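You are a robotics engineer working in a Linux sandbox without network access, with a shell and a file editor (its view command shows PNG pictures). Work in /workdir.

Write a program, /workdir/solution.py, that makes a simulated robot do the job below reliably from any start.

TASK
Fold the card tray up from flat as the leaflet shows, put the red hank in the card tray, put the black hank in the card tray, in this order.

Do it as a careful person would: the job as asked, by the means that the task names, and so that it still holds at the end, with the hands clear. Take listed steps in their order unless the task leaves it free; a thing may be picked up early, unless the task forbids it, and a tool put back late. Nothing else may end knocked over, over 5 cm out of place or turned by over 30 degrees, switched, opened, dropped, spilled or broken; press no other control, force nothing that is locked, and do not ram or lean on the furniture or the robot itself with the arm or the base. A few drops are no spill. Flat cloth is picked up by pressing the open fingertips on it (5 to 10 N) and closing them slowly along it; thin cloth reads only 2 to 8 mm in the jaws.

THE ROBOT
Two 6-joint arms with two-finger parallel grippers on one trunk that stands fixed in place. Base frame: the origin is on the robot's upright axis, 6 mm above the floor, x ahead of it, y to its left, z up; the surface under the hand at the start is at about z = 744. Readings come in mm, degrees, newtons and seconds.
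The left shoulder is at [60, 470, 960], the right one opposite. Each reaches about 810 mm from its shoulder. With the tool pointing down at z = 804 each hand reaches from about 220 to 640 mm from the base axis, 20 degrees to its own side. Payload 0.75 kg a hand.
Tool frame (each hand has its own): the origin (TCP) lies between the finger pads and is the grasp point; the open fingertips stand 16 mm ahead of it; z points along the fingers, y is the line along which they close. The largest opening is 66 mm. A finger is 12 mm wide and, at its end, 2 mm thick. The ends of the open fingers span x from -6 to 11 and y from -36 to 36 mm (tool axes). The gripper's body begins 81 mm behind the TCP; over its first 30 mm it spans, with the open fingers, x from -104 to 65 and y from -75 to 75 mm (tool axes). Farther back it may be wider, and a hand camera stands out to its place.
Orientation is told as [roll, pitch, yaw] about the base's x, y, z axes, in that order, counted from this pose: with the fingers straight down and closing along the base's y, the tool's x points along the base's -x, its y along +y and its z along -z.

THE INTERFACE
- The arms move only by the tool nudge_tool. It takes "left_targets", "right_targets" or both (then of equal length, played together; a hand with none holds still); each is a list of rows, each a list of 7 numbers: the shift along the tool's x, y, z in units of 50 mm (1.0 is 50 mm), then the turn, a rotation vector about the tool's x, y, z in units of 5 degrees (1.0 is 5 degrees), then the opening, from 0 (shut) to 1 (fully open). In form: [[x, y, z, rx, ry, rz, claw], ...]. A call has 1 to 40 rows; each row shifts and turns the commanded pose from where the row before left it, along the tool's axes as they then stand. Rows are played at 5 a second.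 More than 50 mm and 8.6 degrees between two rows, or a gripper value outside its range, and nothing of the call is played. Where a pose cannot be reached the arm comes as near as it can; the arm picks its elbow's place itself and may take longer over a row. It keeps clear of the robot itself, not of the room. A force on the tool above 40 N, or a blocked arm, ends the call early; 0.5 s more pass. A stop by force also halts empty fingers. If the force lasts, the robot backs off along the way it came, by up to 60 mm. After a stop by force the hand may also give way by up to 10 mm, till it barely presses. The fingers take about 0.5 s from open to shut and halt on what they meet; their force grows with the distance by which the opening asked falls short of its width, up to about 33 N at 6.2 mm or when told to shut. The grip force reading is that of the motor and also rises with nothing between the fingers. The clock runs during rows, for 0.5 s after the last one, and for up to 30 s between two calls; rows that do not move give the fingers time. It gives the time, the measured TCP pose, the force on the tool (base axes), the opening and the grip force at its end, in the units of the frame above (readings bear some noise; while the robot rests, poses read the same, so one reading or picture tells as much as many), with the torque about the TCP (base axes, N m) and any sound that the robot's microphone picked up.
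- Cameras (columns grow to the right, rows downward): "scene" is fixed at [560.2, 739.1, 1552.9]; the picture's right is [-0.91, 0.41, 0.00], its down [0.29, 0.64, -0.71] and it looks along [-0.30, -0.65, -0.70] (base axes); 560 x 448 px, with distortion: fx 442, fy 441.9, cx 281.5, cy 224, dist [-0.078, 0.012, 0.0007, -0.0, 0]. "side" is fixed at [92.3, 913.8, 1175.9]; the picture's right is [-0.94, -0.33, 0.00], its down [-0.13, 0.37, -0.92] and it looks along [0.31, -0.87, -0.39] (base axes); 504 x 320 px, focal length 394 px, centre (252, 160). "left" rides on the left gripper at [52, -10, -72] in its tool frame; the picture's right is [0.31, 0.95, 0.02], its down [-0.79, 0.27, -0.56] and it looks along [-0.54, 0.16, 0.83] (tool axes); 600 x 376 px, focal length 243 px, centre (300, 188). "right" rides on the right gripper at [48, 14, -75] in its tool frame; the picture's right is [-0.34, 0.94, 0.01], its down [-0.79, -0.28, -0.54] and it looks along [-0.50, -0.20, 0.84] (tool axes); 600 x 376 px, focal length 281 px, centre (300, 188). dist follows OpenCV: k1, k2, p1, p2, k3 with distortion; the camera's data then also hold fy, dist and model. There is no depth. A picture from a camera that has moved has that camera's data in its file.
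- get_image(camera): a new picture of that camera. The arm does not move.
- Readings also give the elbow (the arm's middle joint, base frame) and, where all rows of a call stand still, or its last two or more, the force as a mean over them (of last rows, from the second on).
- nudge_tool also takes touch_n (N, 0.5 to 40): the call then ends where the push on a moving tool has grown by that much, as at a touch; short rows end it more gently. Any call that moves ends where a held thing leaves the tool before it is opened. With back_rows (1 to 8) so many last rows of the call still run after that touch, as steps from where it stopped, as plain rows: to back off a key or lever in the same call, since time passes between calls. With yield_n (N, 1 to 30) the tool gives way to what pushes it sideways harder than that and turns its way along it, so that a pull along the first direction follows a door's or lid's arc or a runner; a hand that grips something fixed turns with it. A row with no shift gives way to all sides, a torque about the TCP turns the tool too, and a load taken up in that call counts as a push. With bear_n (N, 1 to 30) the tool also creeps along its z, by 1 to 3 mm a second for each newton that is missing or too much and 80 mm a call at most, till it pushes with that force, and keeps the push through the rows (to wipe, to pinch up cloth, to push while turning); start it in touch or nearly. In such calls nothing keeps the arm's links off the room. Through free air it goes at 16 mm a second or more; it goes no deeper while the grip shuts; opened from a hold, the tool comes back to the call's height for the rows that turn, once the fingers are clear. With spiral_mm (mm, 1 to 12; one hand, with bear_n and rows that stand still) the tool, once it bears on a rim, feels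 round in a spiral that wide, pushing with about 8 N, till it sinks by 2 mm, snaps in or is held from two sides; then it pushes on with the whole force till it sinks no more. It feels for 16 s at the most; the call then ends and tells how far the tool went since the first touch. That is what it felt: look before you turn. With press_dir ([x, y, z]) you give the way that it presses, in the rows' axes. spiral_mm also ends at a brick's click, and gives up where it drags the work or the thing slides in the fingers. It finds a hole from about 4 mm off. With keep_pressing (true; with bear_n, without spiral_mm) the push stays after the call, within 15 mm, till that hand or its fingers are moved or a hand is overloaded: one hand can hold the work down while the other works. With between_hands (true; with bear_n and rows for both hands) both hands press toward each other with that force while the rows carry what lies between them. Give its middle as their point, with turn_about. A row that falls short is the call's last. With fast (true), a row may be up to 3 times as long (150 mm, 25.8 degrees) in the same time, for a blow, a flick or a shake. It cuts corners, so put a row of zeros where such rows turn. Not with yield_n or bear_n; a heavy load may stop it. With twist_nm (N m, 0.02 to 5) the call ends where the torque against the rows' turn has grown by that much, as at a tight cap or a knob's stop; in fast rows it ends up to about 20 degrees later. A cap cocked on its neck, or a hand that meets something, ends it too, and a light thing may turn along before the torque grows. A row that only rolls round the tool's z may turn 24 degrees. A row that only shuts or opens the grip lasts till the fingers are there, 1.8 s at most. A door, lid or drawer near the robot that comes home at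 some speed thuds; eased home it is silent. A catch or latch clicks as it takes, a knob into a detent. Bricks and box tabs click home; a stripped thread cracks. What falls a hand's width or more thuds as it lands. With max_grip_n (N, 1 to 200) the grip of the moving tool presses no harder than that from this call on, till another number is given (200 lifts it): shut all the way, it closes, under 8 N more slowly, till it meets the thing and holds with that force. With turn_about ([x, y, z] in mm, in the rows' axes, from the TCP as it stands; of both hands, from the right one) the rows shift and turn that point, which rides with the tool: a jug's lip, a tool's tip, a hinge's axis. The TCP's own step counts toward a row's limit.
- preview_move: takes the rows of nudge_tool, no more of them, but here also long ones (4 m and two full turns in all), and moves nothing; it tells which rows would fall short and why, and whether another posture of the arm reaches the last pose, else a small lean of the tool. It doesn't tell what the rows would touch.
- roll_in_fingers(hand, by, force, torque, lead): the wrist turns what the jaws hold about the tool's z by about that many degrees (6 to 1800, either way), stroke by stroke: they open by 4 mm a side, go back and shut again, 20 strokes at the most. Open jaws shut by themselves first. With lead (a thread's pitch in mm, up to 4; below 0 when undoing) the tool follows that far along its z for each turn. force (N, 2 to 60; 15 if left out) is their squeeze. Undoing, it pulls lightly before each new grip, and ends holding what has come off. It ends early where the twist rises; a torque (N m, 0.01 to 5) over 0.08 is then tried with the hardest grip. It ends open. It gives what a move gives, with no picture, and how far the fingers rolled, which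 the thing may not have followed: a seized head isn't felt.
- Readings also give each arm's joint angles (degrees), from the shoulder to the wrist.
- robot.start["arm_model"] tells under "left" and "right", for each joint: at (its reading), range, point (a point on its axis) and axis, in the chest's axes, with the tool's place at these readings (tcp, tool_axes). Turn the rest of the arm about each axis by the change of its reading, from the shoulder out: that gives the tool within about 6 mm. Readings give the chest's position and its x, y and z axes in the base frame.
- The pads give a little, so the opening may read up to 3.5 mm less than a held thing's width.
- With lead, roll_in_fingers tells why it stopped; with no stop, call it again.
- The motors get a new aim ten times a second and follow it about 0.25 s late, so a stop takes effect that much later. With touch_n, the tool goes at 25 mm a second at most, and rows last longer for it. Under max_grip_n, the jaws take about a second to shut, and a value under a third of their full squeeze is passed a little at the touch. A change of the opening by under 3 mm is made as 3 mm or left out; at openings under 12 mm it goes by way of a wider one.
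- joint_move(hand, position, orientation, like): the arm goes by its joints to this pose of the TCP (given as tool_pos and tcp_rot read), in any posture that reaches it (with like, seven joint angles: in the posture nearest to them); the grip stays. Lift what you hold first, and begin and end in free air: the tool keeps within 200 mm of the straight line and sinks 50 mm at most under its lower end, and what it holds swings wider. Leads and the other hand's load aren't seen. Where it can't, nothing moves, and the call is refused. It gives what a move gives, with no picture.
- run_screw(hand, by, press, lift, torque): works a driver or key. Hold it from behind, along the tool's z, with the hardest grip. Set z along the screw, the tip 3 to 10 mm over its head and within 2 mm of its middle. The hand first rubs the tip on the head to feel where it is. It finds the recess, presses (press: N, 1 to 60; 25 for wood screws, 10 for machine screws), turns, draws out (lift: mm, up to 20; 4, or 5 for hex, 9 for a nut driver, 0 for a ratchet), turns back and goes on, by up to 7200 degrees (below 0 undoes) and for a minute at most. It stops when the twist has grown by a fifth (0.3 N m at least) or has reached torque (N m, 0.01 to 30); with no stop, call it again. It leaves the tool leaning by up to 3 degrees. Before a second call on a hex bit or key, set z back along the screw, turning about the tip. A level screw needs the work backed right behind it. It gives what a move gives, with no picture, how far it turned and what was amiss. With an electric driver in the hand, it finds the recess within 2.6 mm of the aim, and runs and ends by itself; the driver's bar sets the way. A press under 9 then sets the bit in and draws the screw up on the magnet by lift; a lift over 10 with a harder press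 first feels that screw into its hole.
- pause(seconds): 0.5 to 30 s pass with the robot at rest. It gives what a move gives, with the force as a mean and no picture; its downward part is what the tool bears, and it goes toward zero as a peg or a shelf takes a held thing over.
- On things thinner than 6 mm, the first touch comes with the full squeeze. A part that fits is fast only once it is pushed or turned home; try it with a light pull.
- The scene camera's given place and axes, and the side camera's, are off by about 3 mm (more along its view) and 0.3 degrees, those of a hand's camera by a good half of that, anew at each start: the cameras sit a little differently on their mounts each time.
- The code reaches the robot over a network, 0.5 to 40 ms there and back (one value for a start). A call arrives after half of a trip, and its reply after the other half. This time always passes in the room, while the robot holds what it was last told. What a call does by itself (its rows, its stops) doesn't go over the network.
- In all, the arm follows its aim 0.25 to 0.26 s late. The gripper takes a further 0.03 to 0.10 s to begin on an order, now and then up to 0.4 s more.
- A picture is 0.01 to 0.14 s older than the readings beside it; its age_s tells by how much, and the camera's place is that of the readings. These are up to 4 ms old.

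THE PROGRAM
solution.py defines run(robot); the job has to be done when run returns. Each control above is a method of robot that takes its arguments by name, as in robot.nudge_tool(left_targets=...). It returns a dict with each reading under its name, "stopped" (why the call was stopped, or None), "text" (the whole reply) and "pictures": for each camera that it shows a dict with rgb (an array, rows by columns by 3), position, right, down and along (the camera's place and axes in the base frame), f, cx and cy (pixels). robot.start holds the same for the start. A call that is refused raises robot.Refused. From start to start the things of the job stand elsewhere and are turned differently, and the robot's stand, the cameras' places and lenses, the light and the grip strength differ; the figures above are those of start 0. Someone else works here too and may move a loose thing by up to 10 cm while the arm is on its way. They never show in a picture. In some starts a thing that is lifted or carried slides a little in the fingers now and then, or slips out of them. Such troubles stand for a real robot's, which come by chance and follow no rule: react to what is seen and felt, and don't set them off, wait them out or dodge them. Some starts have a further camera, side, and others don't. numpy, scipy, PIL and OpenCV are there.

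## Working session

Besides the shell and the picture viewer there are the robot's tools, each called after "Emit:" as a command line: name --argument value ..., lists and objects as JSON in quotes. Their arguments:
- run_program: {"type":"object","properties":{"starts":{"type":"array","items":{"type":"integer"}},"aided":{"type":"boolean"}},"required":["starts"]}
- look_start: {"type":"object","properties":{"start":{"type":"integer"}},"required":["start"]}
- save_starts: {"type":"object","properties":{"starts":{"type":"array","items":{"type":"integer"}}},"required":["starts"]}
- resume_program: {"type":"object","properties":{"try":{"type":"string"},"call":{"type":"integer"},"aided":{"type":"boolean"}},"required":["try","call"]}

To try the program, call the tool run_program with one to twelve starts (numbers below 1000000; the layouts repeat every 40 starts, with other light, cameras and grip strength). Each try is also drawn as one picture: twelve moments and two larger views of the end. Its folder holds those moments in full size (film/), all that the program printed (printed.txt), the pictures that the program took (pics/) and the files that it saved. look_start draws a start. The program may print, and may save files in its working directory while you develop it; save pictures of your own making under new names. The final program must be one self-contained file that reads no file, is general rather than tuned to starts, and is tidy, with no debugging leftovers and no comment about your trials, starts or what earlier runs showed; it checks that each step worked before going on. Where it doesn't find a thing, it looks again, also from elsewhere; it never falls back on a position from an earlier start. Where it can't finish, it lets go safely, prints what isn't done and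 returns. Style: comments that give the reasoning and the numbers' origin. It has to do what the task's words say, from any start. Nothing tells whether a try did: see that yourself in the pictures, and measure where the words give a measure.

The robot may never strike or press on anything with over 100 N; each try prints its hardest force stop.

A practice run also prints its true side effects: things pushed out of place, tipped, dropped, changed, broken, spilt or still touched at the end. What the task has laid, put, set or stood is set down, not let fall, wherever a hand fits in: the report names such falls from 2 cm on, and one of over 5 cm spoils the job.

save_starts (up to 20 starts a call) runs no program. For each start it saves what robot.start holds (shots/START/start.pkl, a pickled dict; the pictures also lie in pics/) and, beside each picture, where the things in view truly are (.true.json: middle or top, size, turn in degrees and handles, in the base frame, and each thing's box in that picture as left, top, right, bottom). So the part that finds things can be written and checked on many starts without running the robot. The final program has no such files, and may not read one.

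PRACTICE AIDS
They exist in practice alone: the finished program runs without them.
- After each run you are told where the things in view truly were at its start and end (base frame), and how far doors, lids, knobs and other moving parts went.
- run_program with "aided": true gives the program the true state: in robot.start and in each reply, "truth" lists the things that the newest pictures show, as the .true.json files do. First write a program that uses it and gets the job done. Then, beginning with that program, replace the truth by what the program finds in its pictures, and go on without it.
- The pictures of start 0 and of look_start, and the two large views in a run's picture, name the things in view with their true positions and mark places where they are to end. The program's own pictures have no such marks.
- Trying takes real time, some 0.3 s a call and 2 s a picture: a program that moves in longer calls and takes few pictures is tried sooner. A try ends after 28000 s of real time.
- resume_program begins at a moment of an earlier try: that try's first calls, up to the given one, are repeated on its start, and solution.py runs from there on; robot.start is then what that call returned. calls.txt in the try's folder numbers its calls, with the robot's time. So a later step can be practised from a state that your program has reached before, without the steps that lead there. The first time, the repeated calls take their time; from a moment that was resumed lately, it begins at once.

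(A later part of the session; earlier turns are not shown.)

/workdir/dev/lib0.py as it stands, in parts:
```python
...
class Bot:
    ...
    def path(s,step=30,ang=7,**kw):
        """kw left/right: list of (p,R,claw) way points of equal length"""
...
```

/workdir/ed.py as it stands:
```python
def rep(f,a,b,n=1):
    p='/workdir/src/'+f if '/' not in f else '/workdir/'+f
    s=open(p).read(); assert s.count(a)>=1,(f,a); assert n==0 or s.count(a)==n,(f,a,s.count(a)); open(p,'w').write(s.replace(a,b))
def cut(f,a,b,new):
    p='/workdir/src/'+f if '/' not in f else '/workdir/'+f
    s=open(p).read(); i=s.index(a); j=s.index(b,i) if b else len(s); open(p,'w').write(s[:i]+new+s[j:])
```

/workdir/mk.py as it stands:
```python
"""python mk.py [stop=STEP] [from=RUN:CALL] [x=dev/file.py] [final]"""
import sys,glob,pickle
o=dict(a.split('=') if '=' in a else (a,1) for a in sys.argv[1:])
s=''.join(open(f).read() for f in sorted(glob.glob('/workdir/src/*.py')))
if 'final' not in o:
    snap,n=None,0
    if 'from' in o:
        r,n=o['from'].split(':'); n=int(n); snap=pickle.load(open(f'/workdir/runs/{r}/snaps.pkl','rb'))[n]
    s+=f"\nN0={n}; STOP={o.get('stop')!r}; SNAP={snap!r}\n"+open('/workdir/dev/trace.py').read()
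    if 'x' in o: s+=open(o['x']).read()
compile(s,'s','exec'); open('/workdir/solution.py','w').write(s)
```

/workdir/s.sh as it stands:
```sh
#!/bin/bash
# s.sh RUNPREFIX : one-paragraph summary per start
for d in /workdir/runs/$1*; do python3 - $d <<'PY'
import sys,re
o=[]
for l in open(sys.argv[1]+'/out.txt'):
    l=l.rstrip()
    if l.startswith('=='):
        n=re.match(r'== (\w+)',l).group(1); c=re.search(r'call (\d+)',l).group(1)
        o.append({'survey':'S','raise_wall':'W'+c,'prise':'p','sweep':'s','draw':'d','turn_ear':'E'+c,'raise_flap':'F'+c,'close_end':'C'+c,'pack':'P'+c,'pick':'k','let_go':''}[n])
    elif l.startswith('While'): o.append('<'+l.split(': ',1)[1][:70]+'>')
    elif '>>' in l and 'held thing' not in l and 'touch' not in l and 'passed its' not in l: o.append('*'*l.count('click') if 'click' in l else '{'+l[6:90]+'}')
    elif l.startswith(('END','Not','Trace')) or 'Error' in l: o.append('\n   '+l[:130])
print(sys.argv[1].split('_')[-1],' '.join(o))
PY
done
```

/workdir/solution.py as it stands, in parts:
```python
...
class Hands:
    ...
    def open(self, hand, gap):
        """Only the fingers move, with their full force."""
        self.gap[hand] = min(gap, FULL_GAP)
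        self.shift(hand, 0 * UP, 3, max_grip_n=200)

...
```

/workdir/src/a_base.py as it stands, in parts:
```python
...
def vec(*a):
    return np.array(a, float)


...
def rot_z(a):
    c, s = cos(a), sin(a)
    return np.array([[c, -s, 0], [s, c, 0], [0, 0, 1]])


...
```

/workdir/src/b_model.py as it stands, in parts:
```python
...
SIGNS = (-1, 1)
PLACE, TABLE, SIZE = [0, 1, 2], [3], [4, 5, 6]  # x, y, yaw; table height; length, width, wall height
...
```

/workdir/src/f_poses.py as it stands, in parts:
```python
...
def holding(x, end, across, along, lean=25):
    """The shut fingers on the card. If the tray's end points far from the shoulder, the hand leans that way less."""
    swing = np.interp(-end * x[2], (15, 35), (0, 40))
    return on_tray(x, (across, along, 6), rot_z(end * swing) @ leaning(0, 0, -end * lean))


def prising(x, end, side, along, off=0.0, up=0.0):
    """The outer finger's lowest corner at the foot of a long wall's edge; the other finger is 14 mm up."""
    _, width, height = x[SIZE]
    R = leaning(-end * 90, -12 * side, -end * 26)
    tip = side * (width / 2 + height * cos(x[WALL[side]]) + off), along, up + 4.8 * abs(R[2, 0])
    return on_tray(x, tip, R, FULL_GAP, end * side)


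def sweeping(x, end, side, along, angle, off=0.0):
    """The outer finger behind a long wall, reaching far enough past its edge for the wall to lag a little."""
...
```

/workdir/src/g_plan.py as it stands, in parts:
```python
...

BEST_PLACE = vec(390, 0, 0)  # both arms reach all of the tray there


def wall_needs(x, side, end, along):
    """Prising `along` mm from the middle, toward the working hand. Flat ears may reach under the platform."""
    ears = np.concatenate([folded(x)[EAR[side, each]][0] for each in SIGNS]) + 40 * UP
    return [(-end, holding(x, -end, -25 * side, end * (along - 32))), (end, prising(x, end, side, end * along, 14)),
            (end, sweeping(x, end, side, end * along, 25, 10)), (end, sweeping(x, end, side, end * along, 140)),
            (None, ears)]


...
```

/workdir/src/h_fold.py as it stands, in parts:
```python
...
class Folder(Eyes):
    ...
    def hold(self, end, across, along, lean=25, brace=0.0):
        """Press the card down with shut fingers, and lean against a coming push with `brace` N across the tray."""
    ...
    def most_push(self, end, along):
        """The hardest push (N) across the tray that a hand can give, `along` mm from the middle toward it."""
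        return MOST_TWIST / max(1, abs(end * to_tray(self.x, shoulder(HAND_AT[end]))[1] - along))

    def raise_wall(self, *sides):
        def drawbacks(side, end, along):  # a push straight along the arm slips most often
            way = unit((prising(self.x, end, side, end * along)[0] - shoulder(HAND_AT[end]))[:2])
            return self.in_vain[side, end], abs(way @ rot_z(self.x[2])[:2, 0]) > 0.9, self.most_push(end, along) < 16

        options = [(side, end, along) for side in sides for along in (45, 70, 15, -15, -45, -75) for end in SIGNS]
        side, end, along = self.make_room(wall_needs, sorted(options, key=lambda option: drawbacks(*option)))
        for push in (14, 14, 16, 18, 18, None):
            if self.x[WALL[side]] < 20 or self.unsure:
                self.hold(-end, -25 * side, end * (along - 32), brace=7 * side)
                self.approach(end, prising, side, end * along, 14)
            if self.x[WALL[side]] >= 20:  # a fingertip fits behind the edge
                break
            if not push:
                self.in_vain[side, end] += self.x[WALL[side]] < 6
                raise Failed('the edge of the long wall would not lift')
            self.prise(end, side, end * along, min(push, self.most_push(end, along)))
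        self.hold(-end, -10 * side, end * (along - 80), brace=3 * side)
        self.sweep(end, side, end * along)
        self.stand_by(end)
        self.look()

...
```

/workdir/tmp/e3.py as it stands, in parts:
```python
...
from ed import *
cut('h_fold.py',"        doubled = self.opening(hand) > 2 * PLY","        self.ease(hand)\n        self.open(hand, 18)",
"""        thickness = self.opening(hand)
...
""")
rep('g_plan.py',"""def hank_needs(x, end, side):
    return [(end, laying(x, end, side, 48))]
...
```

```bash
cd /workdir && python - <<'EOF'
import sys
sys.path.insert(0,'/workdir')
from ed import *
rep('h_fold.py','''            return self.in_vain[side, end], abs(way @ rot_z(self.x[2])[:2, 0]) > 0.9, self.most_push(end, along) < 16

        options = [(side, end, along) for side in sides for along in (45, 70, 15, -15, -45, -75) for end in SIGNS]
''','''            lacking = max(0, 16 - self.most_push(end, along))
            return self.in_vain[side, end], abs(way @ rot_z(self.x[2])[:2, 0]) > 0.9, lacking

        places = [45, OUTMOST, 15, -15, -45, -75]
        if any(self.in_vain.values()):  # next to the ear the arm pushes hardest, but may catch the ear instead
            places.append(self.x[SIZE[0]] / 2 - 20)
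        options = [(side, end, along) for side in sides for along in places for end in SIGNS]
''')
rep('h_fold.py','''        self.hold(-end, -10 * side, end * (along - 80), brace=3 * side)
''','''        along = min(along, OUTMOST)
        self.hold(-end, -10 * side, end * (along - 80), brace=3 * side)
''')
rep('g_plan.py','''BEST_PLACE = vec(390, 0, 0)  # both arms reach all of the tray there
''','''BEST_PLACE = vec(390, 0, 0)  # both arms reach all of the tray there
OUTMOST = 70  # farther from a long wall's middle, the flare of a finger that sweeps it would meet the ear
''')
rep('g_plan.py','''    return [(-end, holding(x, -end, -25 * side, end * (along - 32))), (end, prising(x, end, side, end * along, 14)),
            (end, sweeping(x, end, side, end * along, 25, 10)), (end, sweeping(x, end, side, end * along, 140)),
            (None, ears)]''','''    swept = end * min(along, OUTMOST)
    return [(-end, holding(x, -end, -25 * side, end * (along - 32))), (end, prising(x, end, side, end * along, 14)),
            (end, sweeping(x, end, side, swept, 25, 10)), (end, sweeping(x, end, side, swept, 140)), (None, ears)]''')
EOF
awk 'length>120{print FILENAME": "FNR}' src/*.py; python mk.py && echo built
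```

```text
built
```

Emit:
run_program --starts '[104,64,144,113,92]' --aided true

```text
start 104: the program ran to its end; ended at 849 s after 547 calls; force stops 0; side effects: none; picture: runs/074_start104/film.png
truly, at the start (base frame, mm): card tray middle [406.0, -26.0, 749.0], turned -46.0 degrees; red hank middle [251.0, 288.0, 760.0], turned -82.0 degrees; card tray inside top [409.0, -23.0, 750.0], turned -46.0 degrees; black hank middle [615.0, -343.0, 760.0], turned -71.0 degrees; card tray left outer wall middle [314.0, 71.0, 749.0], turned to 0.0 degrees (shut 90.0, open 0.0); card tray left wall top middle [292.0, 93.0, 749.0], turned to 0.0 degrees (shut 90.0, open 0.0); card tray left inner wall middle [271.0, 116.0, 749.0], turned to 0.0 degrees (shut 90.0, open 0.0); card tray left back ear middle [386.0, 143.0, 749.0], turned to 0.0 degrees (shut 90.0, open 0.0); card tray right front ear middle [427.0, -194.0, 749.0], turned to 0.0 degrees (shut 90.0, open 0.0); card tray front wall middle [332.0, -97.0, 749.0], turned to 0.0 degrees (shut 90.0, open 0.0); card tray left front ear middle [239.0, 2.0, 749.0], turned to 0.0 degrees (shut 90.0, open 0.0); card tray back wall middle [481.0, 46.0, 749.0], turned to 0.0 degrees (shut 90.0, open 0.0); card tray right outer wall middle [499.0, -122.0, 749.0], turned to 0.0 degrees (shut 90.0, open 0.0); card tray right wall top middle [520.0, -145.0, 749.0], turned to 0.0 degrees (shut 90.0, open 0.0); card tray right inner wall middle [541.0, -167.0, 749.0], turned to 0.0 degrees (shut 90.0, open 0.0); card tray right back ear middle [574.0, -53.0, 749.0], turned to 0.0 degrees (shut 90.0, open 0.0)
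truly, at the end (base frame, mm): card tray middle [396.0, -11.0, 749.0], turned -79.0 degrees; red hank middle [432.0, -1.0, 763.0], turned 105.0 degrees; card tray inside top [401.0, -10.0, 750.0], turned -79.0 degrees; black hank middle [358.0, -18.0, 763.0], turned 103.0 degrees; card tray right wall top middle [417.0, -111.0, 805.0], turned to 83.7 degrees (shut 90.0, open 0.0); card tray right outer wall middle [417.0, -114.0, 777.0], turned to 89.5 degrees (shut 90.0, open 0.0); card tray left wall top middle [376.0, 90.0, 805.0], turned to 83.5 degrees (shut 90.0, open 0.0); card tray right inner wall middle [416.0, -107.0, 778.0], turned to 95.5 degrees (shut 90.0, open 0.0); card tray left outer wall middle [376.0, 93.0, 777.0], turned to 89.5 degrees (shut 90.0, open 0.0)
truly, parts that move: card tray left outer wall turns from 90 (shut) to 0 (open) degrees: 0 at the start, 0 to 90.5 on the way, 89.5 at the end; card tray left wall top turns from 90 (shut) to 0 (open) degrees: 0 at the start, 0 to 99.2 on the way, 83.5 at the end; card tray left inner wall turns from 90 (shut) to 0 (open) degrees: 0 at the start, 0 to 109.9 on the way, 95.8 at the end; card tray left back ear turns from 90 (shut) to 0 (open) degrees: 0 at the start, -24.8 to 138.5 on the way, 89.6 at the end; card tray right front ear turns from 90 (shut) to 0 (open) degrees: 0 at the start, -29.5 to 142.3 on the way, 89.6 at the end; card tray front wall turns from 90 (shut) to 0 (open) degrees: 0 at the start, 0 to 147.3 on the way, 89.4 at the end; card tray left front ear turns from 90 (shut) to 0 (open) degrees: 0 at the start, -29.5 to 140.6 on the way, 89.6 at the end; card tray back wall turns from 90 (shut) to 0 (open) degrees: 0 at the start, 0 to 145.2 on the way, 89.4 at the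 end

start 64: the program ran to its end; ended at 890 s after 577 calls; force stops 0; side effects: none; picture: runs/074_start64/film.png
truly, at the start (base frame, mm): card tray middle [406.0, -26.0, 749.0], turned -46.0 degrees; red hank middle [251.0, 288.0, 760.0], turned -82.0 degrees; card tray inside top [409.0, -23.0, 750.0], turned -46.0 degrees; black hank middle [615.0, -343.0, 760.0], turned -71.0 degrees; card tray left back ear middle [386.0, 143.0, 749.0], turned to 0.0 degrees (shut 90.0, open 0.0); card tray left wall top middle [292.0, 93.0, 749.0], turned to 0.0 degrees (shut 90.0, open 0.0); card tray left inner wall middle [271.0, 115.0, 749.0], turned to 0.0 degrees (shut 90.0, open 0.0); card tray left outer wall middle [314.0, 71.0, 749.0], turned to 0.0 degrees (shut 90.0, open 0.0); card tray back wall middle [481.0, 46.0, 749.0], turned to 0.0 degrees (shut 90.0, open 0.0); leaflet middle [658.0, 215.0, 880.0], turned -39.0 degrees; card tray left front ear middle [239.0, 2.0, 749.0], turned to 0.0 degrees (shut 90.0, open 0.0); card tray front wall middle [332.0, -97.0, 749.0], turned to 0.0 degrees (shut 90.0, open 0.0); card tray right back ear middle [574.0, -54.0, 749.0], turned to 0.0 degrees (shut 90.0, open 0.0); card tray right outer wall middle [499.0, -122.0, 749.0], turned to 0.0 degrees (shut 90.0, open 0.0); card tray right wall top middle [520.0, -145.0, 749.0], turned to 0.0 degrees (shut 90.0, open 0.0); card tray right front ear middle [426.0, -195.0, 749.0], turned to 0.0 degrees (shut 90.0, open 0.0)
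truly, at the end (base frame, mm): card tray middle [391.0, -20.0, 749.0], turned -80.0 degrees; red hank middle [426.0, -4.0, 763.0], turned 102.0 degrees; card tray inside top [395.0, -19.0, 750.0], turned -80.0 degrees; black hank middle [353.0, -27.0, 763.0], turned 103.0 degrees; leaflet middle [666.0, 221.0, 880.0], turned -41.0 degrees; card tray right wall top middle [409.0, -121.0, 805.0], turned to 83.2 degrees (shut 90.0, open 0.0); card tray right outer wall middle [410.0, -124.0, 777.0], turned to 89.5 degrees (shut 90.0, open 0.0); card tray right inner wall middle [408.0, -117.0, 778.0], turned to 96.0 degrees (shut 90.0, open 0.0); card tray left wall top middle [373.0, 81.0, 805.0], turned to 83.2 degrees (shut 90.0, open 0.0); card tray left outer wall middle [372.0, 84.0, 777.0], turned to 89.5 degrees (shut 90.0, open 0.0); card tray left inner wall middle [374.0, 77.0, 778.0], turned to 96.0 degrees (shut 90.0, open 0.0)
truly, parts that move: card tray left back ear turns from 90 (shut) to 0 (open) degrees: 0 at the start, -27.2 to 138.4 on the way, 89.6 at the end; card tray left wall top turns from 90 (shut) to 0 (open) degrees: 0 at the start, 0 to 100.1 on the way, 83.2 at the end; card tray left inner wall turns from 90 (shut) to 0 (open) degrees: 0 at the start, 0 to 103.4 on the way, 96 at the end; card tray left outer wall turns from 90 (shut) to 0 (open) degrees: 0 at the start, 0 to 90.5 on the way, 89.5 at the end; card tray back wall turns from 90 (shut) to 0 (open) degrees: 0 at the start, 0 to 146 on the way, 89.4 at the end; card tray left front ear turns from 90 (shut) to 0 (open) degrees: 0 at the start, -29.9 to 141.5 on the way, 89.6 at the end; card tray front wall turns from 90 (shut) to 0 (open) degrees: 0 at the start, 0 to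 147.3 on the way, 89.1 at the end; card tray right back ear turns from 90 (shut) to 0 (open) degrees: 0 at the start, -27.2 to 140.6 on the way, 89.6 at the end

start 144: the program ran to its end; ended at 899 s after 579 calls; force stops 0; side effects: none; picture: runs/074_start144/film.png
truly, at the start (base frame, mm): card tray middle [406.0, -26.0, 749.0], turned -46.0 degrees; red hank middle [251.0, 288.0, 760.0], turned -82.0 degrees; card tray inside top [409.0, -23.0, 750.0], turned -46.0 degrees; black hank middle [615.0, -343.0, 760.0], turned -71.0 degrees; card tray left inner wall middle [271.0, 115.0, 749.0], turned to 0.0 degrees (shut 90.0, open 0.0); card tray left wall top middle [292.0, 93.0, 749.0], turned to 0.0 degrees (shut 90.0, open 0.0); card tray left back ear middle [386.0, 143.0, 749.0], turned to 0.0 degrees (shut 90.0, open 0.0); card tray left outer wall middle [314.0, 71.0, 749.0], turned to 0.0 degrees (shut 90.0, open 0.0); card tray left front ear middle [239.0, 2.0, 749.0], turned to 0.0 degrees (shut 90.0, open 0.0); card tray back wall middle [481.0, 46.0, 749.0], turned to 0.0 degrees (shut 90.0, open 0.0); card tray front wall middle [332.0, -97.0, 749.0], turned to 0.0 degrees (shut 90.0, open 0.0); leaflet middle [658.0, 215.0, 880.0], turned -39.0 degrees; card tray right outer wall middle [499.0, -122.0, 749.0], turned to 0.0 degrees (shut 90.0, open 0.0); card tray right back ear middle [574.0, -54.0, 749.0], turned to 0.0 degrees (shut 90.0, open 0.0); card tray right wall top middle [520.0, -145.0, 749.0], turned to 0.0 degrees (shut 90.0, open 0.0); card tray right front ear middle [426.0, -195.0, 749.0], turned to 0.0 degrees (shut 90.0, open 0.0)
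truly, at the end (base frame, mm): card tray middle [393.0, -14.0, 749.0], turned -83.0 degrees; red hank middle [427.0, -6.0, 763.0], turned 101.0 degrees; card tray inside top [397.0, -14.0, 750.0], turned -83.0 degrees; black hank middle [353.0, -21.0, 763.0], turned 100.0 degrees; card tray right wall top middle [405.0, -116.0, 805.0], turned to 83.5 degrees (shut 90.0, open 0.0); card tray right outer wall middle [405.0, -119.0, 777.0], turned to 89.5 degrees (shut 90.0, open 0.0); card tray right inner wall middle [405.0, -112.0, 778.0], turned to 95.7 degrees (shut 90.0, open 0.0); card tray left wall top middle [381.0, 87.0, 805.0], turned to 83.6 degrees (shut 90.0, open 0.0); card tray right back ear middle [447.0, -111.0, 776.0], turned to 89.6 degrees (shut 90.0, open 0.0); card tray left outer wall middle [380.0, 91.0, 777.0], turned to 89.5 degrees (shut 90.0, open 0.0)
truly, parts that move: card tray left inner wall turns from 90 (shut) to 0 (open) degrees: 0 at the start, 0 to 110.6 on the way, 95.6 at the end; card tray left wall top turns from 90 (shut) to 0 (open) degrees: 0 at the start, 0 to 98.6 on the way, 83.6 at the end; card tray left back ear turns from 90 (shut) to 0 (open) degrees: 0 at the start, -26 to 137.7 on the way, 89.6 at the end; card tray left outer wall turns from 90 (shut) to 0 (open) degrees: 0 at the start, 0 to 90.5 on the way, 89.5 at the end; card tray left front ear turns from 90 (shut) to 0 (open) degrees: 0 at the start, -26.4 to 141 on the way, 89.6 at the end; card tray back wall turns from 90 (shut) to 0 (open) degrees: 0 at the start, 0 to 145.6 on the way, 89.4 at the end; card tray front wall turns from 90 (shut) to 0 (open) degrees: 0 at the start, 0 to 145.8 on the way, 89.1 at the end; card tray right outer wall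 turns from 90 (shut) to 0 (open) degrees: 0 at the start, -0.2 to 90.6 on the way, 89.5 at the end

start 113: the program ran to its end; ended at 907 s after 582 calls; force stops 0; side effects: none; picture: runs/074_start113/film.png
truly, at the start (base frame, mm): card tray middle [377.0, -31.0, 742.0], turned -120.0 degrees; red hank middle [316.0, 317.0, 752.0], turned 105.0 degrees; card tray inside top [381.0, -33.0, 744.0], turned -120.0 degrees; black hank middle [325.0, -417.0, 752.0], turned 133.0 degrees; card tray left front ear middle [358.0, 141.0, 742.0], turned to 0.0 degrees (shut 90.0, open 0.0); card tray front wall middle [288.0, 20.0, 742.0], turned to 0.0 degrees (shut 90.0, open 0.0); card tray left outer wall middle [448.0, 93.0, 742.0], turned to 0.0 degrees (shut 90.0, open 0.0); card tray left wall top middle [466.0, 123.0, 742.0], turned to 0.0 degrees (shut 90.0, open 0.0); card tray left inner wall middle [482.0, 153.0, 742.0], turned to 0.0 degrees (shut 90.0, open 0.0); card tray right back ear middle [396.0, -204.0, 742.0], turned to 0.0 degrees (shut 90.0, open 0.0); card tray left back ear middle [536.0, 40.0, 742.0], turned to 0.0 degrees (shut 90.0, open 0.0); card tray back wall middle [467.0, -83.0, 742.0], turned to 0.0 degrees (shut 90.0, open 0.0); card tray right front ear middle [219.0, -103.0, 742.0], turned to 0.0 degrees (shut 90.0, open 0.0); card tray right inner wall middle [272.0, -216.0, 742.0], turned to 0.0 degrees (shut 90.0, open 0.0); card tray right wall top middle [289.0, -186.0, 742.0], turned to 0.0 degrees (shut 90.0, open 0.0); card tray right outer wall middle [306.0, -156.0, 742.0], turned to 0.0 degrees (shut 90.0, open 0.0)
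truly, at the end (base frame, mm): card tray middle [400.0, 3.0, 742.0], turned -102.0 degrees; red hank middle [431.0, -2.0, 755.0], turned -98.0 degrees; card tray inside top [404.0, 3.0, 744.0], turned -102.0 degrees; black hank middle [364.0, 13.0, 755.0], turned -100.0 degrees; card tray left wall top middle [423.0, 109.0, 805.0], turned to 83.3 degrees (shut 90.0, open 0.0); card tray front wall middle [330.0, 19.0, 774.0], turned to 89.3 degrees (shut 90.0, open 0.0); card tray right wall top middle [377.0, -102.0, 805.0], turned to 83.7 degrees (shut 90.0, open 0.0); card tray left outer wall middle [424.0, 113.0, 774.0], turned to 89.6 degrees (shut 90.0, open 0.0); card tray left inner wall middle [422.0, 106.0, 775.0], turned to 96.0 degrees (shut 90.0, open 0.0); card tray right outer wall middle [376.0, -106.0, 774.0], turned to 89.6 degrees (shut 90.0, open 0.0); card tray right inner wall middle [378.0, -99.0, 775.0], turned to 95.6 degrees (shut 90.0, open 0.0)
truly, parts that move: card tray left front ear turns from 90 (shut) to 0 (open) degrees: 0 at the start, -26 to 141.8 on the way, 89.6 at the end; card tray front wall turns from 90 (shut) to 0 (open) degrees: 0 at the start, 0 to 145.7 on the way, 89.3 at the end; card tray left outer wall turns from 90 (shut) to 0 (open) degrees: 0 at the start, 0 to 90.4 on the way, 89.6 at the end; card tray left wall top turns from 90 (shut) to 0 (open) degrees: 0 at the start, 0 to 99.2 on the way, 83.3 at the end; card tray left inner wall turns from 90 (shut) to 0 (open) degrees: 0 at the start, 0 to 109.5 on the way, 96 at the end; card tray right back ear turns from 90 (shut) to 0 (open) degrees: 0 at the start, -24.1 to 139.5 on the way, 89.6 at the end; card tray left back ear turns from 90 (shut) to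 0 (open) degrees: 0 at the start, -24.1 to 138.9 on the way, 89.6 at the end; card tray back wall turns from 90 (shut) to 0 (open) degrees: 0 at the start, 0 to 145.1 on the way, 89.3 at the end

start 92: the program ran to its end; ended at 902 s after 615 calls; force stops 0; side effects: none; picture: runs/074_start92/film.png
truly, at the start (base frame, mm): card tray middle [413.0, -61.0, 757.0], turned -113.0 degrees; red hank middle [601.0, 181.0, 769.0], turned -28.0 degrees; card tray inside top [416.0, -62.0, 759.0], turned -113.0 degrees; black hank middle [468.0, -437.0, 769.0], turned -24.0 degrees; card tray right inner wall middle [333.0, -246.0, 757.0], turned to 0.0 degrees (shut 90.0, open 0.0); card tray right wall top middle [345.0, -219.0, 757.0], turned to 0.0 degrees (shut 90.0, open 0.0); card tray right outer wall middle [357.0, -192.0, 757.0], turned to 0.0 degrees (shut 90.0, open 0.0); card tray right back ear middle [440.0, -227.0, 757.0], turned to 0.0 degrees (shut 90.0, open 0.0); card tray right front ear middle [273.0, -156.0, 757.0], turned to 0.0 degrees (shut 90.0, open 0.0); card tray back wall middle [498.0, -97.0, 757.0], turned to 0.0 degrees (shut 90.0, open 0.0); card tray front wall middle [328.0, -24.0, 757.0], turned to 0.0 degrees (shut 90.0, open 0.0); leaflet middle [742.0, -146.0, 889.0], turned -95.0 degrees; card tray left outer wall middle [469.0, 70.0, 757.0], turned to 0.0 degrees (shut 90.0, open 0.0); card tray left back ear middle [552.0, 34.0, 757.0], turned to 0.0 degrees (shut 90.0, open 0.0); card tray left front ear middle [385.0, 106.0, 757.0], turned to 0.0 degrees (shut 90.0, open 0.0); card tray left wall top middle [480.0, 97.0, 757.0], turned to 0.0 degrees (shut 90.0, open 0.0)
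truly, at the end (base frame, mm): card tray middle [416.0, 0.0, 757.0], turned -92.0 degrees; red hank middle [451.0, 15.0, 772.0], turned -89.0 degrees; card tray inside top [420.0, 0.0, 759.0], turned -92.0 degrees; black hank middle [386.0, -2.0, 772.0], turned 87.0 degrees; card tray right wall top middle [412.0, -112.0, 810.0], turned to 83.4 degrees (shut 90.0, open 0.0); card tray left wall top middle [421.0, 113.0, 810.0], turned to 83.3 degrees (shut 90.0, open 0.0); card tray right outer wall middle [412.0, -116.0, 784.0], turned to 89.5 degrees (shut 90.0, open 0.0); card tray right inner wall middle [412.0, -109.0, 785.0], turned to 95.7 degrees (shut 90.0, open 0.0); card tray left outer wall middle [421.0, 116.0, 784.0], turned to 89.5 degrees (shut 90.0, open 0.0); card tray left inner wall middle [421.0, 109.0, 785.0], turned to 95.8 degrees (shut 90.0, open 0.0)
truly, parts that move: card tray right inner wall turns from 90 (shut) to 0 (open) degrees: 0 at the start, 0 to 110 on the way, 95.7 at the end; card tray right wall top turns from 90 (shut) to 0 (open) degrees: 0 at the start, 0 to 99.9 on the way, 83.4 at the end; card tray right outer wall turns from 90 (shut) to 0 (open) degrees: 0 at the start, 0 to 90.5 on the way, 89.5 at the end; card tray right back ear turns from 90 (shut) to 0 (open) degrees: 0 at the start, -27.9 to 139.9 on the way, 89.6 at the end; card tray right front ear turns from 90 (shut) to 0 (open) degrees: 0 at the start, -28.6 to 142.2 on the way, 89.6 at the end; card tray back wall turns from 90 (shut) to 0 (open) degrees: 0 at the start, 0 to 146.6 on the way, 89.4 at the end; card tray front wall turns from 90 (shut) to 0 (open) degrees: 0 at the start, 0 to 147 on the way, 89.4 at the end; card tray left outer wall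 turns from 90 (shut) to 0 (open) degrees: 0 at the start, 0 to 90.5 on the way, 89.5 at the end
```

```bash
cd /workdir; bash s.sh 074 | cut -c1-260; grep -H "^room wall" runs/074_*/out.txt | sed 's/runs.074_//; s/.out.txt:room wall_needs//'
```

```text
start104 S W31 p p s W122 d p s E208 d E246 E261 E286 F301 F324 C346 ** C420 ** P477 k P513 k 
   END call 547 t=849 real=1046 F89 B89 lf90 lb90 rf90 rb90 Lo90 Lt84 Li96 Ro90 Rt84 Ri96 |396,-11 y11
start113 S W31 p p p s W142 d p p s E252 E276 E291 E316 F331 F354 C376 ** C451 ** P510 k P546 k 
   END call 582 t=907 real=1153 F89 B89 lf90 lb90 rf90 rb90 Lo90 Lt83 Li96 Ro90 Rt84 Ri96 |400,3 y-12
start144 S W31 p p s W122 d p p s E230 d E268 E283 E308 F323 F346 C368 ** C451 ** P507 k P543 k 
   END call 579 t=899 real=1128 F89 B89 lf90 lb90 rf90 rb90 Lo90 Lt84 Li96 Ro90 Rt84 Ri96 |393,-14 y7
start64 S W31 p p s W123 d p p s E232 d E270 E285 E310 F325 F348 C370 ** C449 ** P505 k P541 k 
   END call 577 t=890 real=1117 F89 B89 lf90 lb90 rf90 rb90 Lo90 Lt83 Li96 Ro90 Rt83 Ri96 |391,-20 y10
start92 S W31 p s W102 d p p p p p s E255 E280 d E318 E343 F358 F381 C403 ** C485 ** P541 k P576 k 
   END call 615 t=902 real=1163 F89 B89 lf90 lb90 rf90 rb90 Lo90 Lt83 Li96 Ro90 Rt83 Ri96 |416,0 y-2
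start104 (1, 1, 70) [36]
start104 (-1, -1, 45) [17]
start113 (1, -1, 70) [27]
start113 (-1, 1, 45) [20]
start144 (1, 1, 70) [37]
start144 (-1, -1, 45) [28]
start64 (1, 1, 70) [37]
start64 (-1, -1, 45) [26]
start92 (-1, 1, 45) [35]
start92 (1, -1, 70) [28]
```

```bash
cd /workdir && mkdir -p bak074 && cp src/*.py bak074/ && python mk.py final && wc solution.py && awk 'length>120' solution.py | wc -l && grep -n -i -E "truth|debug|trace|savez|imwrite|open\(|pickle|start [0-9]|run [0-9]|TODO" solution.py | head -30; python -m pyflakes solution.py 2>&1 | head; python -c "import ast;ast.parse(open('solution.py').read())"; grep -n "print(" solution.py
```

```text
 1565 10923 80346 solution.py
0
645:    def open(self, hand, gap):
655:        self.open(hand, gap)
1481:        self.open(hand, 0)
1483:            self.open(hand, FULL_GAP)
1499:                self.open(hand, width + 10)
1519:                    self.open(hand, self.opening(hand) + 14)
python3.13: No module named pyflakes
1554:                print(f'While trying to {self.to_do()[0][0]}: {why}')
1559:            print('Not done: ' + '; '.join(what for what, _, _ in self.to_do()))
```

```bash
cd /workdir && sed -n 1,420p solution.py
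```

```text
"""Folds a roll-end card tray up from its flat blank, then lays the red and the black hank in it.

The hands lie millimetres and degrees off their readings, and the card is 3 mm thick. So the program first fits one
model of blank, cameras and joint errors to pictures of the blank. It then moves by that model, and after each step
fits the tray's place and its creases' angles anew. What it sees there decides which step comes next.
"""
import re
from collections import Counter
from contextlib import suppress

import cv2
import numpy as np
from scipy.ndimage import map_coordinates
from scipy.spatial.transform import Rotation


class Failed(Exception):
    """A step could not be done."""


# ---------------------------------------------------------------- geometry (mm, degrees)

def vec(*a):
    return np.array(a, float)


def unit(v):
    return v / np.maximum(np.linalg.norm(v, axis=-1, keepdims=True), 1e-9)


def sin(a):
    return np.sin(np.radians(a))


def cos(a):
    return np.cos(np.radians(a))


def rot_x(a):
    c, s = cos(a), sin(a)
    return np.array([[1, 0, 0], [0, c, -s], [0, s, c]])


def rot_y(a):
    c, s = cos(a), sin(a)
    return np.array([[c, 0, s], [0, 1, 0], [-s, 0, c]])


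def rot_z(a):
    c, s = cos(a), sin(a)
    return np.array([[c, -s, 0], [s, c, 0], [0, 0, 1]])


def rot(turn):
    return cv2.Rodrigues(np.radians(turn))[0]


def turn_of(R):
    return Rotation.from_matrix(R).as_rotvec(degrees=True)


UP = vec(0, 0, 1)
DOWNWARD = np.diag([-1.0, 1, -1])  # the tool's axes at roll = pitch = yaw = 0


# ---------------------------------------------------------------- the arms

SIDE = {'left': 1, 'right': -1}
HAND_AT = {1: 'left', -1: 'right'}
# Link lengths as robot.start["arm_model"] gives them; the upper arm is cranked.
UPPER_ARM, FOREARM, HAND = vec(59.55, 0, 300), 300.0, 199.74
FLANGE = np.array([[0, 0, 1.0], [0, 1, 0], [-1, 0, 0]])
JOINT_MIN, JOINT_MAX = vec(-175, -104, 2, -175, -105, -175), vec(175, 70, 178, 175, 126, 175)
# Corners around the finger on the tool's +y side when shut (tool axes), from its camera's pictures.
FINGER = np.array([(x, y, z) for xs, thick, z in (((-3, 10), 4, 17), ((-28, 32), 31, -54), ((-28, 22), 31, -75))
                   for x in xs for y in (0, thick)])
PLATFORM_FRONT, PLATFORM_TOP = 175, 833  # the plate that carries the arms


def shoulder(hand):
    return vec(60, 470 * SIDE[hand], 960)


def forward(hand, q):
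    """The tool's place and axes at joint angles q. The left arm's rolls count mirrored."""
    m = -SIDE[hand]
    upper = rot_z(m * q[0]) @ rot_y(q[1])
    fore = upper @ rot_y(q[2] - 90)
    last = fore @ rot_x(m * q[3]) @ rot_y(q[4]) @ rot_x(m * q[5])
    return shoulder(hand) + upper @ UPPER_ARM + fore[:, 0] * FOREARM + last[:, 0] * HAND, last @ FLANGE


def inverse(hand, p, R):
    """The joint angles, elbow up, for a tool pose or a stack of them, and how many mm of reach are to spare."""
    m = -SIDE[hand]
    d = p - R[..., 2] * HAND - shoulder(hand)
    span, upper = np.linalg.norm(d, axis=-1), np.linalg.norm(UPPER_ARM)
    yaw, rise = np.degrees([np.arctan2(d[..., 1], d[..., 0]), np.arcsin(d[..., 2] / span)])
    at_shoulder, at_wrist = (np.degrees(np.arccos(np.clip((a * a + span ** 2 - b * b) / (2 * a * span), -1, 1)))
                             for a, b in ((upper, FOREARM), (FOREARM, upper)))
    lift = 90 - rise - at_shoulder - np.degrees(np.arctan2(UPPER_ARM[0], UPPER_ARM[2]))
    pitch = at_wrist - rise
    M = Rotation.from_euler('ZY', np.stack([yaw, pitch], -1), degrees=True).inv().as_matrix() @ R @ FLANGE.T
    roll, bend, spin = np.degrees([np.arctan2(M[..., 1, 0], -M[..., 2, 0]), np.arccos(np.clip(M[..., 0, 0], -1, 1)),
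                                   np.arctan2(M[..., 0, 1], M[..., 0, 2])])
    return np.stack([m * yaw, lift, pitch - lift + 90, m * roll, bend, m * spin], -1), upper + FOREARM - span


def to_spare(hand, p, R):
    """How far a pose is from the arm's limits, in mm; a degree of a joint's range counts as 2 mm."""
    q, reach = inverse(hand, p, R)
    return np.minimum(reach, 2 * np.minimum(q - JOINT_MIN, JOINT_MAX - q).min(-1))


def read_pose(reply, hand):
    R = Rotation.from_euler('xyz', reply[hand + '_tcp_rot'], degrees=True).as_matrix()
    return np.array(reply[hand + '_tool_pos'], float), R @ DOWNWARD


def read_joints(reply, hand):
    return np.delete(np.array(reply[hand + '_joint angles'], float), 2)  # the third is always 0


# ---------------------------------------------------------------- the model of tray, cameras and arms
# All that is estimated lies in one vector x. Tray axes: X across the tray, away from the robot, Y along
# it to the left, Z up, from the table under the middle of its floor. `side` is -1 for the long wall
# next to the robot and 1 for the far one; `end` is 1 for the left end and -1 for the right one.

SIGNS = (-1, 1)
PLACE, TABLE, SIZE = [0, 1, 2], [3], [4, 5, 6]  # x, y, yaw; table height; length, width, wall height
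WALL = {-1: 7, 1: 8}  # crease angles, 0 when flat
EAR = {(-1, -1): 9, (-1, 1): 10, (1, -1): 11, (1, 1): 12}
OUTER, TOP, INNER = {-1: 13, 1: 16}, {-1: 14, 1: 17}, {-1: 15, 1: 18}
CREASES = list(range(7, 19))
FLOOR = 6  # panels go by the index of their crease; the floor has none
MOUNT = {name: list(range(19 + 6 * i, 25 + 6 * i)) for i, name in enumerate(('scene', 'side', 'left', 'right'))}
ZERO = {'left': list(range(43, 49)), 'right': list(range(49, 55))}  # true joint angles less their readings
UNKNOWNS = 55

CARD = 3.0  # thickness
PLY = 3.4  # outer wall, ear and inner wall come to lie this far apart


def blank(x):
    """Each panel of the flat blank as (index, parent, point on its crease, the crease's axis, outline).

    The cut's proportions are measured on rectified close views of the blank. Outlines run anticlockwise.
    """
    length, width, height = x[SIZE]
    l, w = length / 2, width / 2
    root, tip = l - PLY, l - PLY + 0.47 * width
    top, hem = l + height, l + 2 * height + PLY

    def strip(y0, y1, w0, w1):
        return [(-w0, y0), (w0, y0), (w1, y1), (-w1, y1)]

    def mirrored(outline, side, end):
        return (np.array(outline) * (side, end))[::side * end]

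    panels = [(FLOOR, None, None, None, np.array(strip(-l, l, w, w)))]
    for side in SIGNS:
        outline = [(w, -root), (w + height, -root), (w + height, root), (w, root)]
        panels.append((WALL[side], FLOOR, (side * w, 0), (0, -side), mirrored(outline, side, 1)))
        for end in SIGNS:
            outline = [(w + 2.5, root), (w + height - 2, root), (w + height - 4, tip - 26),
                       (w + height - 17, tip), (w + 7.5, tip), (w + 3.5, tip - 4)]
            panels.append((EAR[side, end], WALL[side], (0, end * root), (end, 0), mirrored(outline, side, end)))
    for end in SIGNS:
        for index, parent, outline in ((OUTER[end], FLOOR, strip(l, top, w + 1.5, w + 1.5)),
                                       (TOP[end], OUTER[end], strip(top, top + 2 * PLY, w - 2.5, w - 2.5)),
                                       (INNER[end], TOP[end], strip(top + 2 * PLY, hem, w - 2.5, w - 3.5))):
            panels.append((index, parent, (0, end * outline[0][1]), (end, 0), mirrored(outline, 1, end)))
        for side in SIGNS:
            tab = np.array(strip(hem, hem + CARD, 0.093 * width, 0.085 * width)) + (0.275 * width, 0)
            panels.append((('tab', side, end), INNER[end], None, None, mirrored(tab, side, end)))
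    return panels


def folded(x):
    """The panels in the base frame: index -> (corners of the mid-plane, normal of the side that began on top)."""
    frames = {FLOOR: (rot_z(x[2]), vec(x[0], x[1], x[3] + CARD / 2))}
    out = {}
    for index, parent, point, axis, outline in blank(x):
        R, t = frames[parent or FLOOR]
        if axis:
            fold = rot_x(axis[0] * x[index]) if axis[0] else rot_y(axis[1] * x[index])
            point = vec(*point, 0)
            R, t = frames[index] = R @ fold, t + R @ (point - fold @ point)
        out[index] = outline @ R[:, :2].T + t, R[:, 2]
    return out


def to_base(x, *p):
    return rot_z(x[2]) @ np.ravel(p) + x[[0, 1, 3]]


def to_tray(x, p):
    return (p - x[[0, 1, 3]]) @ rot_z(x[2])


# ---------------------------------------------------------------- pictures

class Shot:
    """One picture, sorted into card (1), grey table (-1) and anything else (0), and into the hanks' colours."""

    def __init__(self, name, picture, reply, palettes):
        self.name = name
        self.position = np.array(picture['position'], float)
        self.axes = np.array([picture[k] for k in ('right', 'down', 'along')], float).T
        self.focal = vec(picture['f'], picture.get('fy', picture['f']))
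        self.centre = vec(picture['cx'], picture['cy']) - 0.5
        self.dist = picture.get('dist')
        self.joints = read_joints(reply, name) if name in SIDE else None
        self.tool = read_pose(reply, name) if name in SIDE else None
        rgb = cv2.GaussianBlur(np.asarray(picture['rgb'], np.float32), (0, 0), 0.7)
        self.size = np.array(rgb.shape[1::-1])
        self.light = rgb.mean(2) / np.percentile(rgb.mean(2), 90)
        # Ratios of colours do not change with shade. A camera's cast is taken from all its pictures: the table
        # and the card are the two commonest values of red over blue that lie 0.25 to 0.55 (as a log) apart.
        r, g, b = np.log(rgb + 6).transpose(2, 0, 1)
        warm, green, lit = r - b, g - (r + b) / 2, self.light > 0.5
        counts = palettes[name] = palettes.get(name, 0) + np.histogram(warm[lit], 150, (-0.4, 1.1))[0]
        counts = np.convolve(counts + 1, np.hanning(7), 'same')
        apart = np.arange(150) - np.arange(150)[:, None]
        pairs = np.outer(counts, counts) * ((apart > 22) & (apart < 58))
        grey, brown = np.array(np.unravel_index(pairs.argmax(), pairs.shape)) / 100 - 0.395
        self.warm = (warm - grey) / (brown - grey)
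        table = lit & (abs(self.warm) < 0.3)
        self.green = green - (np.median(green[table]) if table.any() else 0)
        kind = np.clip(2 * self.warm - 1, -1, 1)
        # The robot is under 0.3 of the table's brightness. Card in shade is as dark, but keeps its colour.
        sure = np.clip((self.light - np.where(kind > 0, 0.15, 0.33)) / 0.08, 0, 1)
        self.card = (kind * sure * (abs(self.green - 0.04) < 0.2) * (self.warm < 2.2)).astype(np.float32)
        # Red over green is 0.16 on card and over 0.6 on the red hank, which is also flecked with green and yellow.
        vivid = np.float32(((warm - grey) / 2 - self.green > 0.45) | (self.green > 0.27))
        dark = np.float32((self.light < 0.42) & (cv2.blur(vivid, (15, 15)) < 0.1) & (self.card < 0.5))
        if self.tool:
            # From close by, the black hank's plugs gleam. So do the hand's own fingers, which count as unknown.
            dark = cv2.morphologyEx(dark, cv2.MORPH_CLOSE, cv2.getStructuringElement(cv2.MORPH_ELLIPSE, (9, 9)))
            for finger in SIGNS:
                corners = (FINGER + (0, reply[name + '_finger_gap'] / 2, 0)) * (1, finger, 1)
                uv = self.project((self.position, self.axes), corners @ self.tool[1].T + self.tool[0])
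                for image, unknown in ((self.card, 0), (vivid, 0.5), (dark, 0.5)):
                    cv2.fillConvexPoly(image, cv2.convexHull(np.round(uv).astype(np.int32)), unknown)
        self.cord = {'red': vivid, 'black': dark}

    def camera(self, x):
        """Where the camera truly was, by the mount's and the joints' errors in x."""
        mount = x[MOUNT[self.name]]
        position, axes = self.position + self.axes @ mount[:3], self.axes @ rot(mount[3:])
        if self.joints is None:
            return position, axes
        (p0, R0), (p1, R1) = forward(self.name, self.joints), forward(self.name, self.joints + x[ZERO[self.name]])
        return p1 + R1 @ R0.T @ (position - p0), R1 @ R0.T @ axes

    def project(self, camera, points):
        d = (points - camera[0]) @ camera[1]
        uv = d[..., :2] / np.maximum(d[..., 2:], 1)
        if self.dist is not None:
            k1, k2, p1, p2, k3 = self.dist
            u, v = uv[..., 0], uv[..., 1]
            r2 = np.minimum(u * u + v * v, 1.5)
            k = 1 + r2 * (k1 + r2 * (k2 + r2 * k3))
            uv = np.stack([u * k + 2 * p1 * u * v + p2 * (r2 + 2 * u * u),
                           v * k + 2 * p2 * u * v + p1 * (r2 + 2 * v * v)], -1)
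        return self.centre + self.focal * uv

    def shape(self, camera, panels):
        """The picture that the panels would make: 1 on card, -1 beside it."""
        mask = np.zeros(self.size[::-1] * 2, np.uint8)
        for corners, normal in panels.values():
            solid = np.r_[corners + normal * CARD / 2, corners - normal * CARD / 2]
            depth = (solid - camera[0]) @ camera[1][:, 2] - 10
            front, back = depth > 0, depth <= 0
            if front.any():  # what lies behind the lens is cut off
                share = (depth[front, None] / (depth[front, None] - depth[back]))[..., None]
                cut = solid[front, None] + share * (solid[back] - solid[front, None])
                uv = self.project(camera, np.r_[solid[front], cut.reshape(-1, 3)])
                hull = cv2.convexHull(np.round((uv * 2 + 0.5) * 4).astype(np.int32))
                cv2.fillConvexPoly(mask, hull, 200, shift=2)
        return cv2.resize(mask, None, fx=0.5, fy=0.5, interpolation=cv2.INTER_AREA) / 100.0 - 1


def sample(image, uv):
    return map_coordinates(image, [uv[..., 1], uv[..., 0]], order=1)


def corner_table(panels):
    """All corners in one array, with their panels' normals."""
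    return (np.concatenate([c for c, _ in panels.values()]),
            np.concatenate([np.broadcast_to(n, c.shape) for c, n in panels.values()]))


def match_outline(shot, x, reach):
    """Seek the model's outline in a picture, up to `reach` pixels across it.

    Gives a function of (x, corner table) for the misses in pixels, and how many points were plainly wrong,
    with card on both sides or table on both sides.
    """
    camera, panels = shot.camera(x), folded(x)
    corners, normals = corner_table(panels)
    sizes = np.cumsum([0] + [len(c) for c, _ in panels.values()])
    following = np.concatenate([np.roll(np.arange(a, b), -1) for a, b in zip(sizes, sizes[1:])])
    counts = (np.linalg.norm(corners[following] - corners, axis=1) / 6).astype(int)
    first = np.repeat(np.arange(len(corners)), counts)
    share = np.concatenate([(np.arange(n) + 0.5) / max(n, 1) for n in counts])[:, None]
    first, share = np.r_[first, first], np.r_[share, share]  # either side of an edge may face the table
    second = following[first]
    points, along = corners[first] + share * (corners[second] - corners[first]), corners[second] - corners[first]
    uv = shot.project(camera, points)
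    across = unit(shot.project(camera, points + unit(along)) - uv)[:, ::-1] * (1, -1)
    across[len(across) // 2:] *= -1
    face = np.sign(((shot.project(camera, points + normals[first]) - uv) * across).sum(1))[:, None] * CARD / 2
    uv = shot.project(camera, points + face * normals[first])
    shape = shot.shape(camera, panels)
    keep = ((sample(shape, uv + 1.5 * across) < -0.8) & (sample(shape, uv + 4 * across) < -0.8)
            & ((points - camera[0]) @ camera[1][:, 2] > 20) & (sample(shape, uv - across) > 0))
    first, second, share, face, uv, across = (a[keep] for a in (first, second, share, face, uv, across))

    half = int(np.clip(reach / 2, 5, 14))  # the window on each side, in half pixels
    steps = np.arange(-2 * reach - half, 2 * reach + half + 1) / 2
    line = sample(shot.card, uv[:, None] + steps[:, None] * across[:, None])
    windows = np.lib.stride_tricks.sliding_window_view(line, 2 * half + 1, axis=1)
    inside, outside = windows[..., :half].mean(2), -windows[..., half + 1:].mean(2)
    score, steps, rows = inside + outside, steps[half:-half], np.arange(len(uv))
    best = np.clip((score - 0.3 * abs(steps) / reach).argmax(1), 1, len(steps) - 2) if len(uv) else rows
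    before, at, after = (score[rows, best + k] for k in (-1, 0, 1))
    shift = steps[best] + np.clip((before - after) / np.minimum(before - 2 * at + after, -1e-6), -2, 2) / 4
    found = (inside[rows, best] > 0.3) & (outside[rows, best] > 0.3) & (abs(shift) < reach - 0.4)
    wrong = int((~found & (inside[:, 2 * reach] * outside[:, 2 * reach] < -0.4)).sum())
    first, second, share, face, across = (a[found] for a in (first, second, share, face, across))
    goal = (uv[found] * across).sum(1) + shift[found]

    def misses(x, table):
        corners, normals = table
        points = corners[first] + share * (corners[second] - corners[first]) + face * normals[first]
        return (shot.project(shot.camera(x), points) * across).sum(1) - goal

    return misses, wrong


def match_fingers(shot, x, reach):
    """The same for the open fingertips, which tie a hand's camera to its tool."""
    # The three edges that bound a fingertip as its camera sees it (tool axes), from many pictures.
    edges = np.array([[(8.1, 35.9, 16), (12.15, 44.5, -4)], [(-1.55, 33.2, 16), (8.1, 33.2, 16)],
                      [(-1.55, 33.2, 16), (-8.7, 35.2, -4)]])
    edges = np.r_[edges, edges * (1, -1, 1)].repeat(6, 0)
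    along = edges[:, 1] - edges[:, 0]
    points = edges[:, 0] + np.tile(np.linspace(0.2, 0.8, 6), 6)[:, None] * along
    p, R = shot.tool

    def seen(x, points):
        mount = x[MOUNT[shot.name]]
        return shot.project((shot.position + shot.axes @ mount[:3], shot.axes @ rot(mount[3:])), points @ R.T + p)

    uv = seen(x, points)
    across = unit(seen(x, points + unit(along)) - uv)[:, ::-1] * (1, -1)
    middle = vec(5, 0, 0) + np.sign(points) * (0, 38, 0)
    across *= np.sign(((uv - seen(x, middle)) * across).sum(1))[:, None]
    steps = np.arange(-4 * reach - 4, 4 * reach + 5) / 4
    line = sample(shot.light, uv[:, None] + steps[:, None] * across[:, None])
    rise = (line[:, 8:] - line[:, :-8]) * (line[:, :-8] < 0.5)
    found = rise.max(1) > 0.15
    goal = (uv * across).sum(1) + steps[4:-4][rise.argmax(1)]
    return (lambda x, table: 3 * ((seen(x, points) * across).sum(1) - goal)[found]), 0


def refine(x, prior, spread, matchers, reaches):
    """Fit the unknowns that have a spread to the pictures, seeking ever nearer.

    Gives x, and the share of the outline in view that was found where x puts it.
    """
    x, free = x.copy(), np.flatnonzero(spread)
    nudges = np.eye(UNKNOWNS)[free] * 0.01
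    for reach in reaches:
        matches = [match(shot, x, reach) for match, shot in matchers]
        scale = max(0.7, reach / 5)

        def misses(y, index=None):
            table = corner_table(folded(y))
            return [m(y, table) if index is None or index < MOUNT['scene'][0]
                    or index in MOUNT[shot.name] + ZERO.get(shot.name, []) else None
                    for (m, _), (_, shot) in zip(matches, matchers)]

        parts = misses(x)
        miss = np.concatenate(parts)
        J = np.array([np.concatenate([0 * a if b is None else (b - a) / 0.01 for a, b in zip(parts, misses(x + d, i))])
                      for i, d in zip(free, nudges)]).T
        step, stiff = np.zeros(len(free)), np.diag(spread[free] ** -2.0)
        for _ in range(6):  # points along one edge err together, so each counts for a ninth
            weight = 1 / (scale ** 2 + (miss + J @ step) ** 2) / 9
            step = np.linalg.solve(J.T @ (J * weight[:, None]) + stiff,
                                   stiff @ (prior - x)[free] - J.T @ (weight * miss))
        x[free] += step
    return x, len(miss) / (len(miss) + sum(wrong for _, wrong in matches) + 5)


MAP_CORNER, MAP_END = vec(100, -700), vec(780, 700)  # the part of the table that is searched


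def from_above(shot, x, image, z, cell):
    """A picture's values laid on the level z, with the base's x down the rows and its y along them."""
    grid = np.stack(np.meshgrid(*(np.arange(a, b, cell) for a, b in zip(MAP_CORNER, MAP_END)), [z], indexing='ij'), -1)
    camera = shot.camera(x)
    return (sample(image, shot.project(camera, grid)) * ((grid - camera[0]) @ camera[1][:, 2] > 20))[..., 0]


def find_tray(shots, x, turns, scales=(1,)):
    """The tray's rough place: the shape that it would show each camera is tried everywhere on the table."""
    cell, half, best = 5, 72, (-np.inf, x)
    views = [cv2.copyMakeBorder(from_above(shot, x, shot.card, x[3], cell).astype(np.float32), *[half] * 4,
                                cv2.BORDER_CONSTANT) for shot in shots]
    for scale in scales:
        for turn in turns:
            y, fit = x.copy(), 0
            y[2], y[SIZE] = x[2] + turn, x[SIZE] * scale
            for shot, view in zip(shots, views):
                eye, cut = shot.camera(x)[0], np.zeros((2 * half + 1,) * 2, np.uint8)
                for corners, _ in folded(y).values():
                    shadow = (eye + (corners - eye) * (eye[2] - x[3]) / (eye[2] - corners[:, 2:]))[:, :2] - x[:2]
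```

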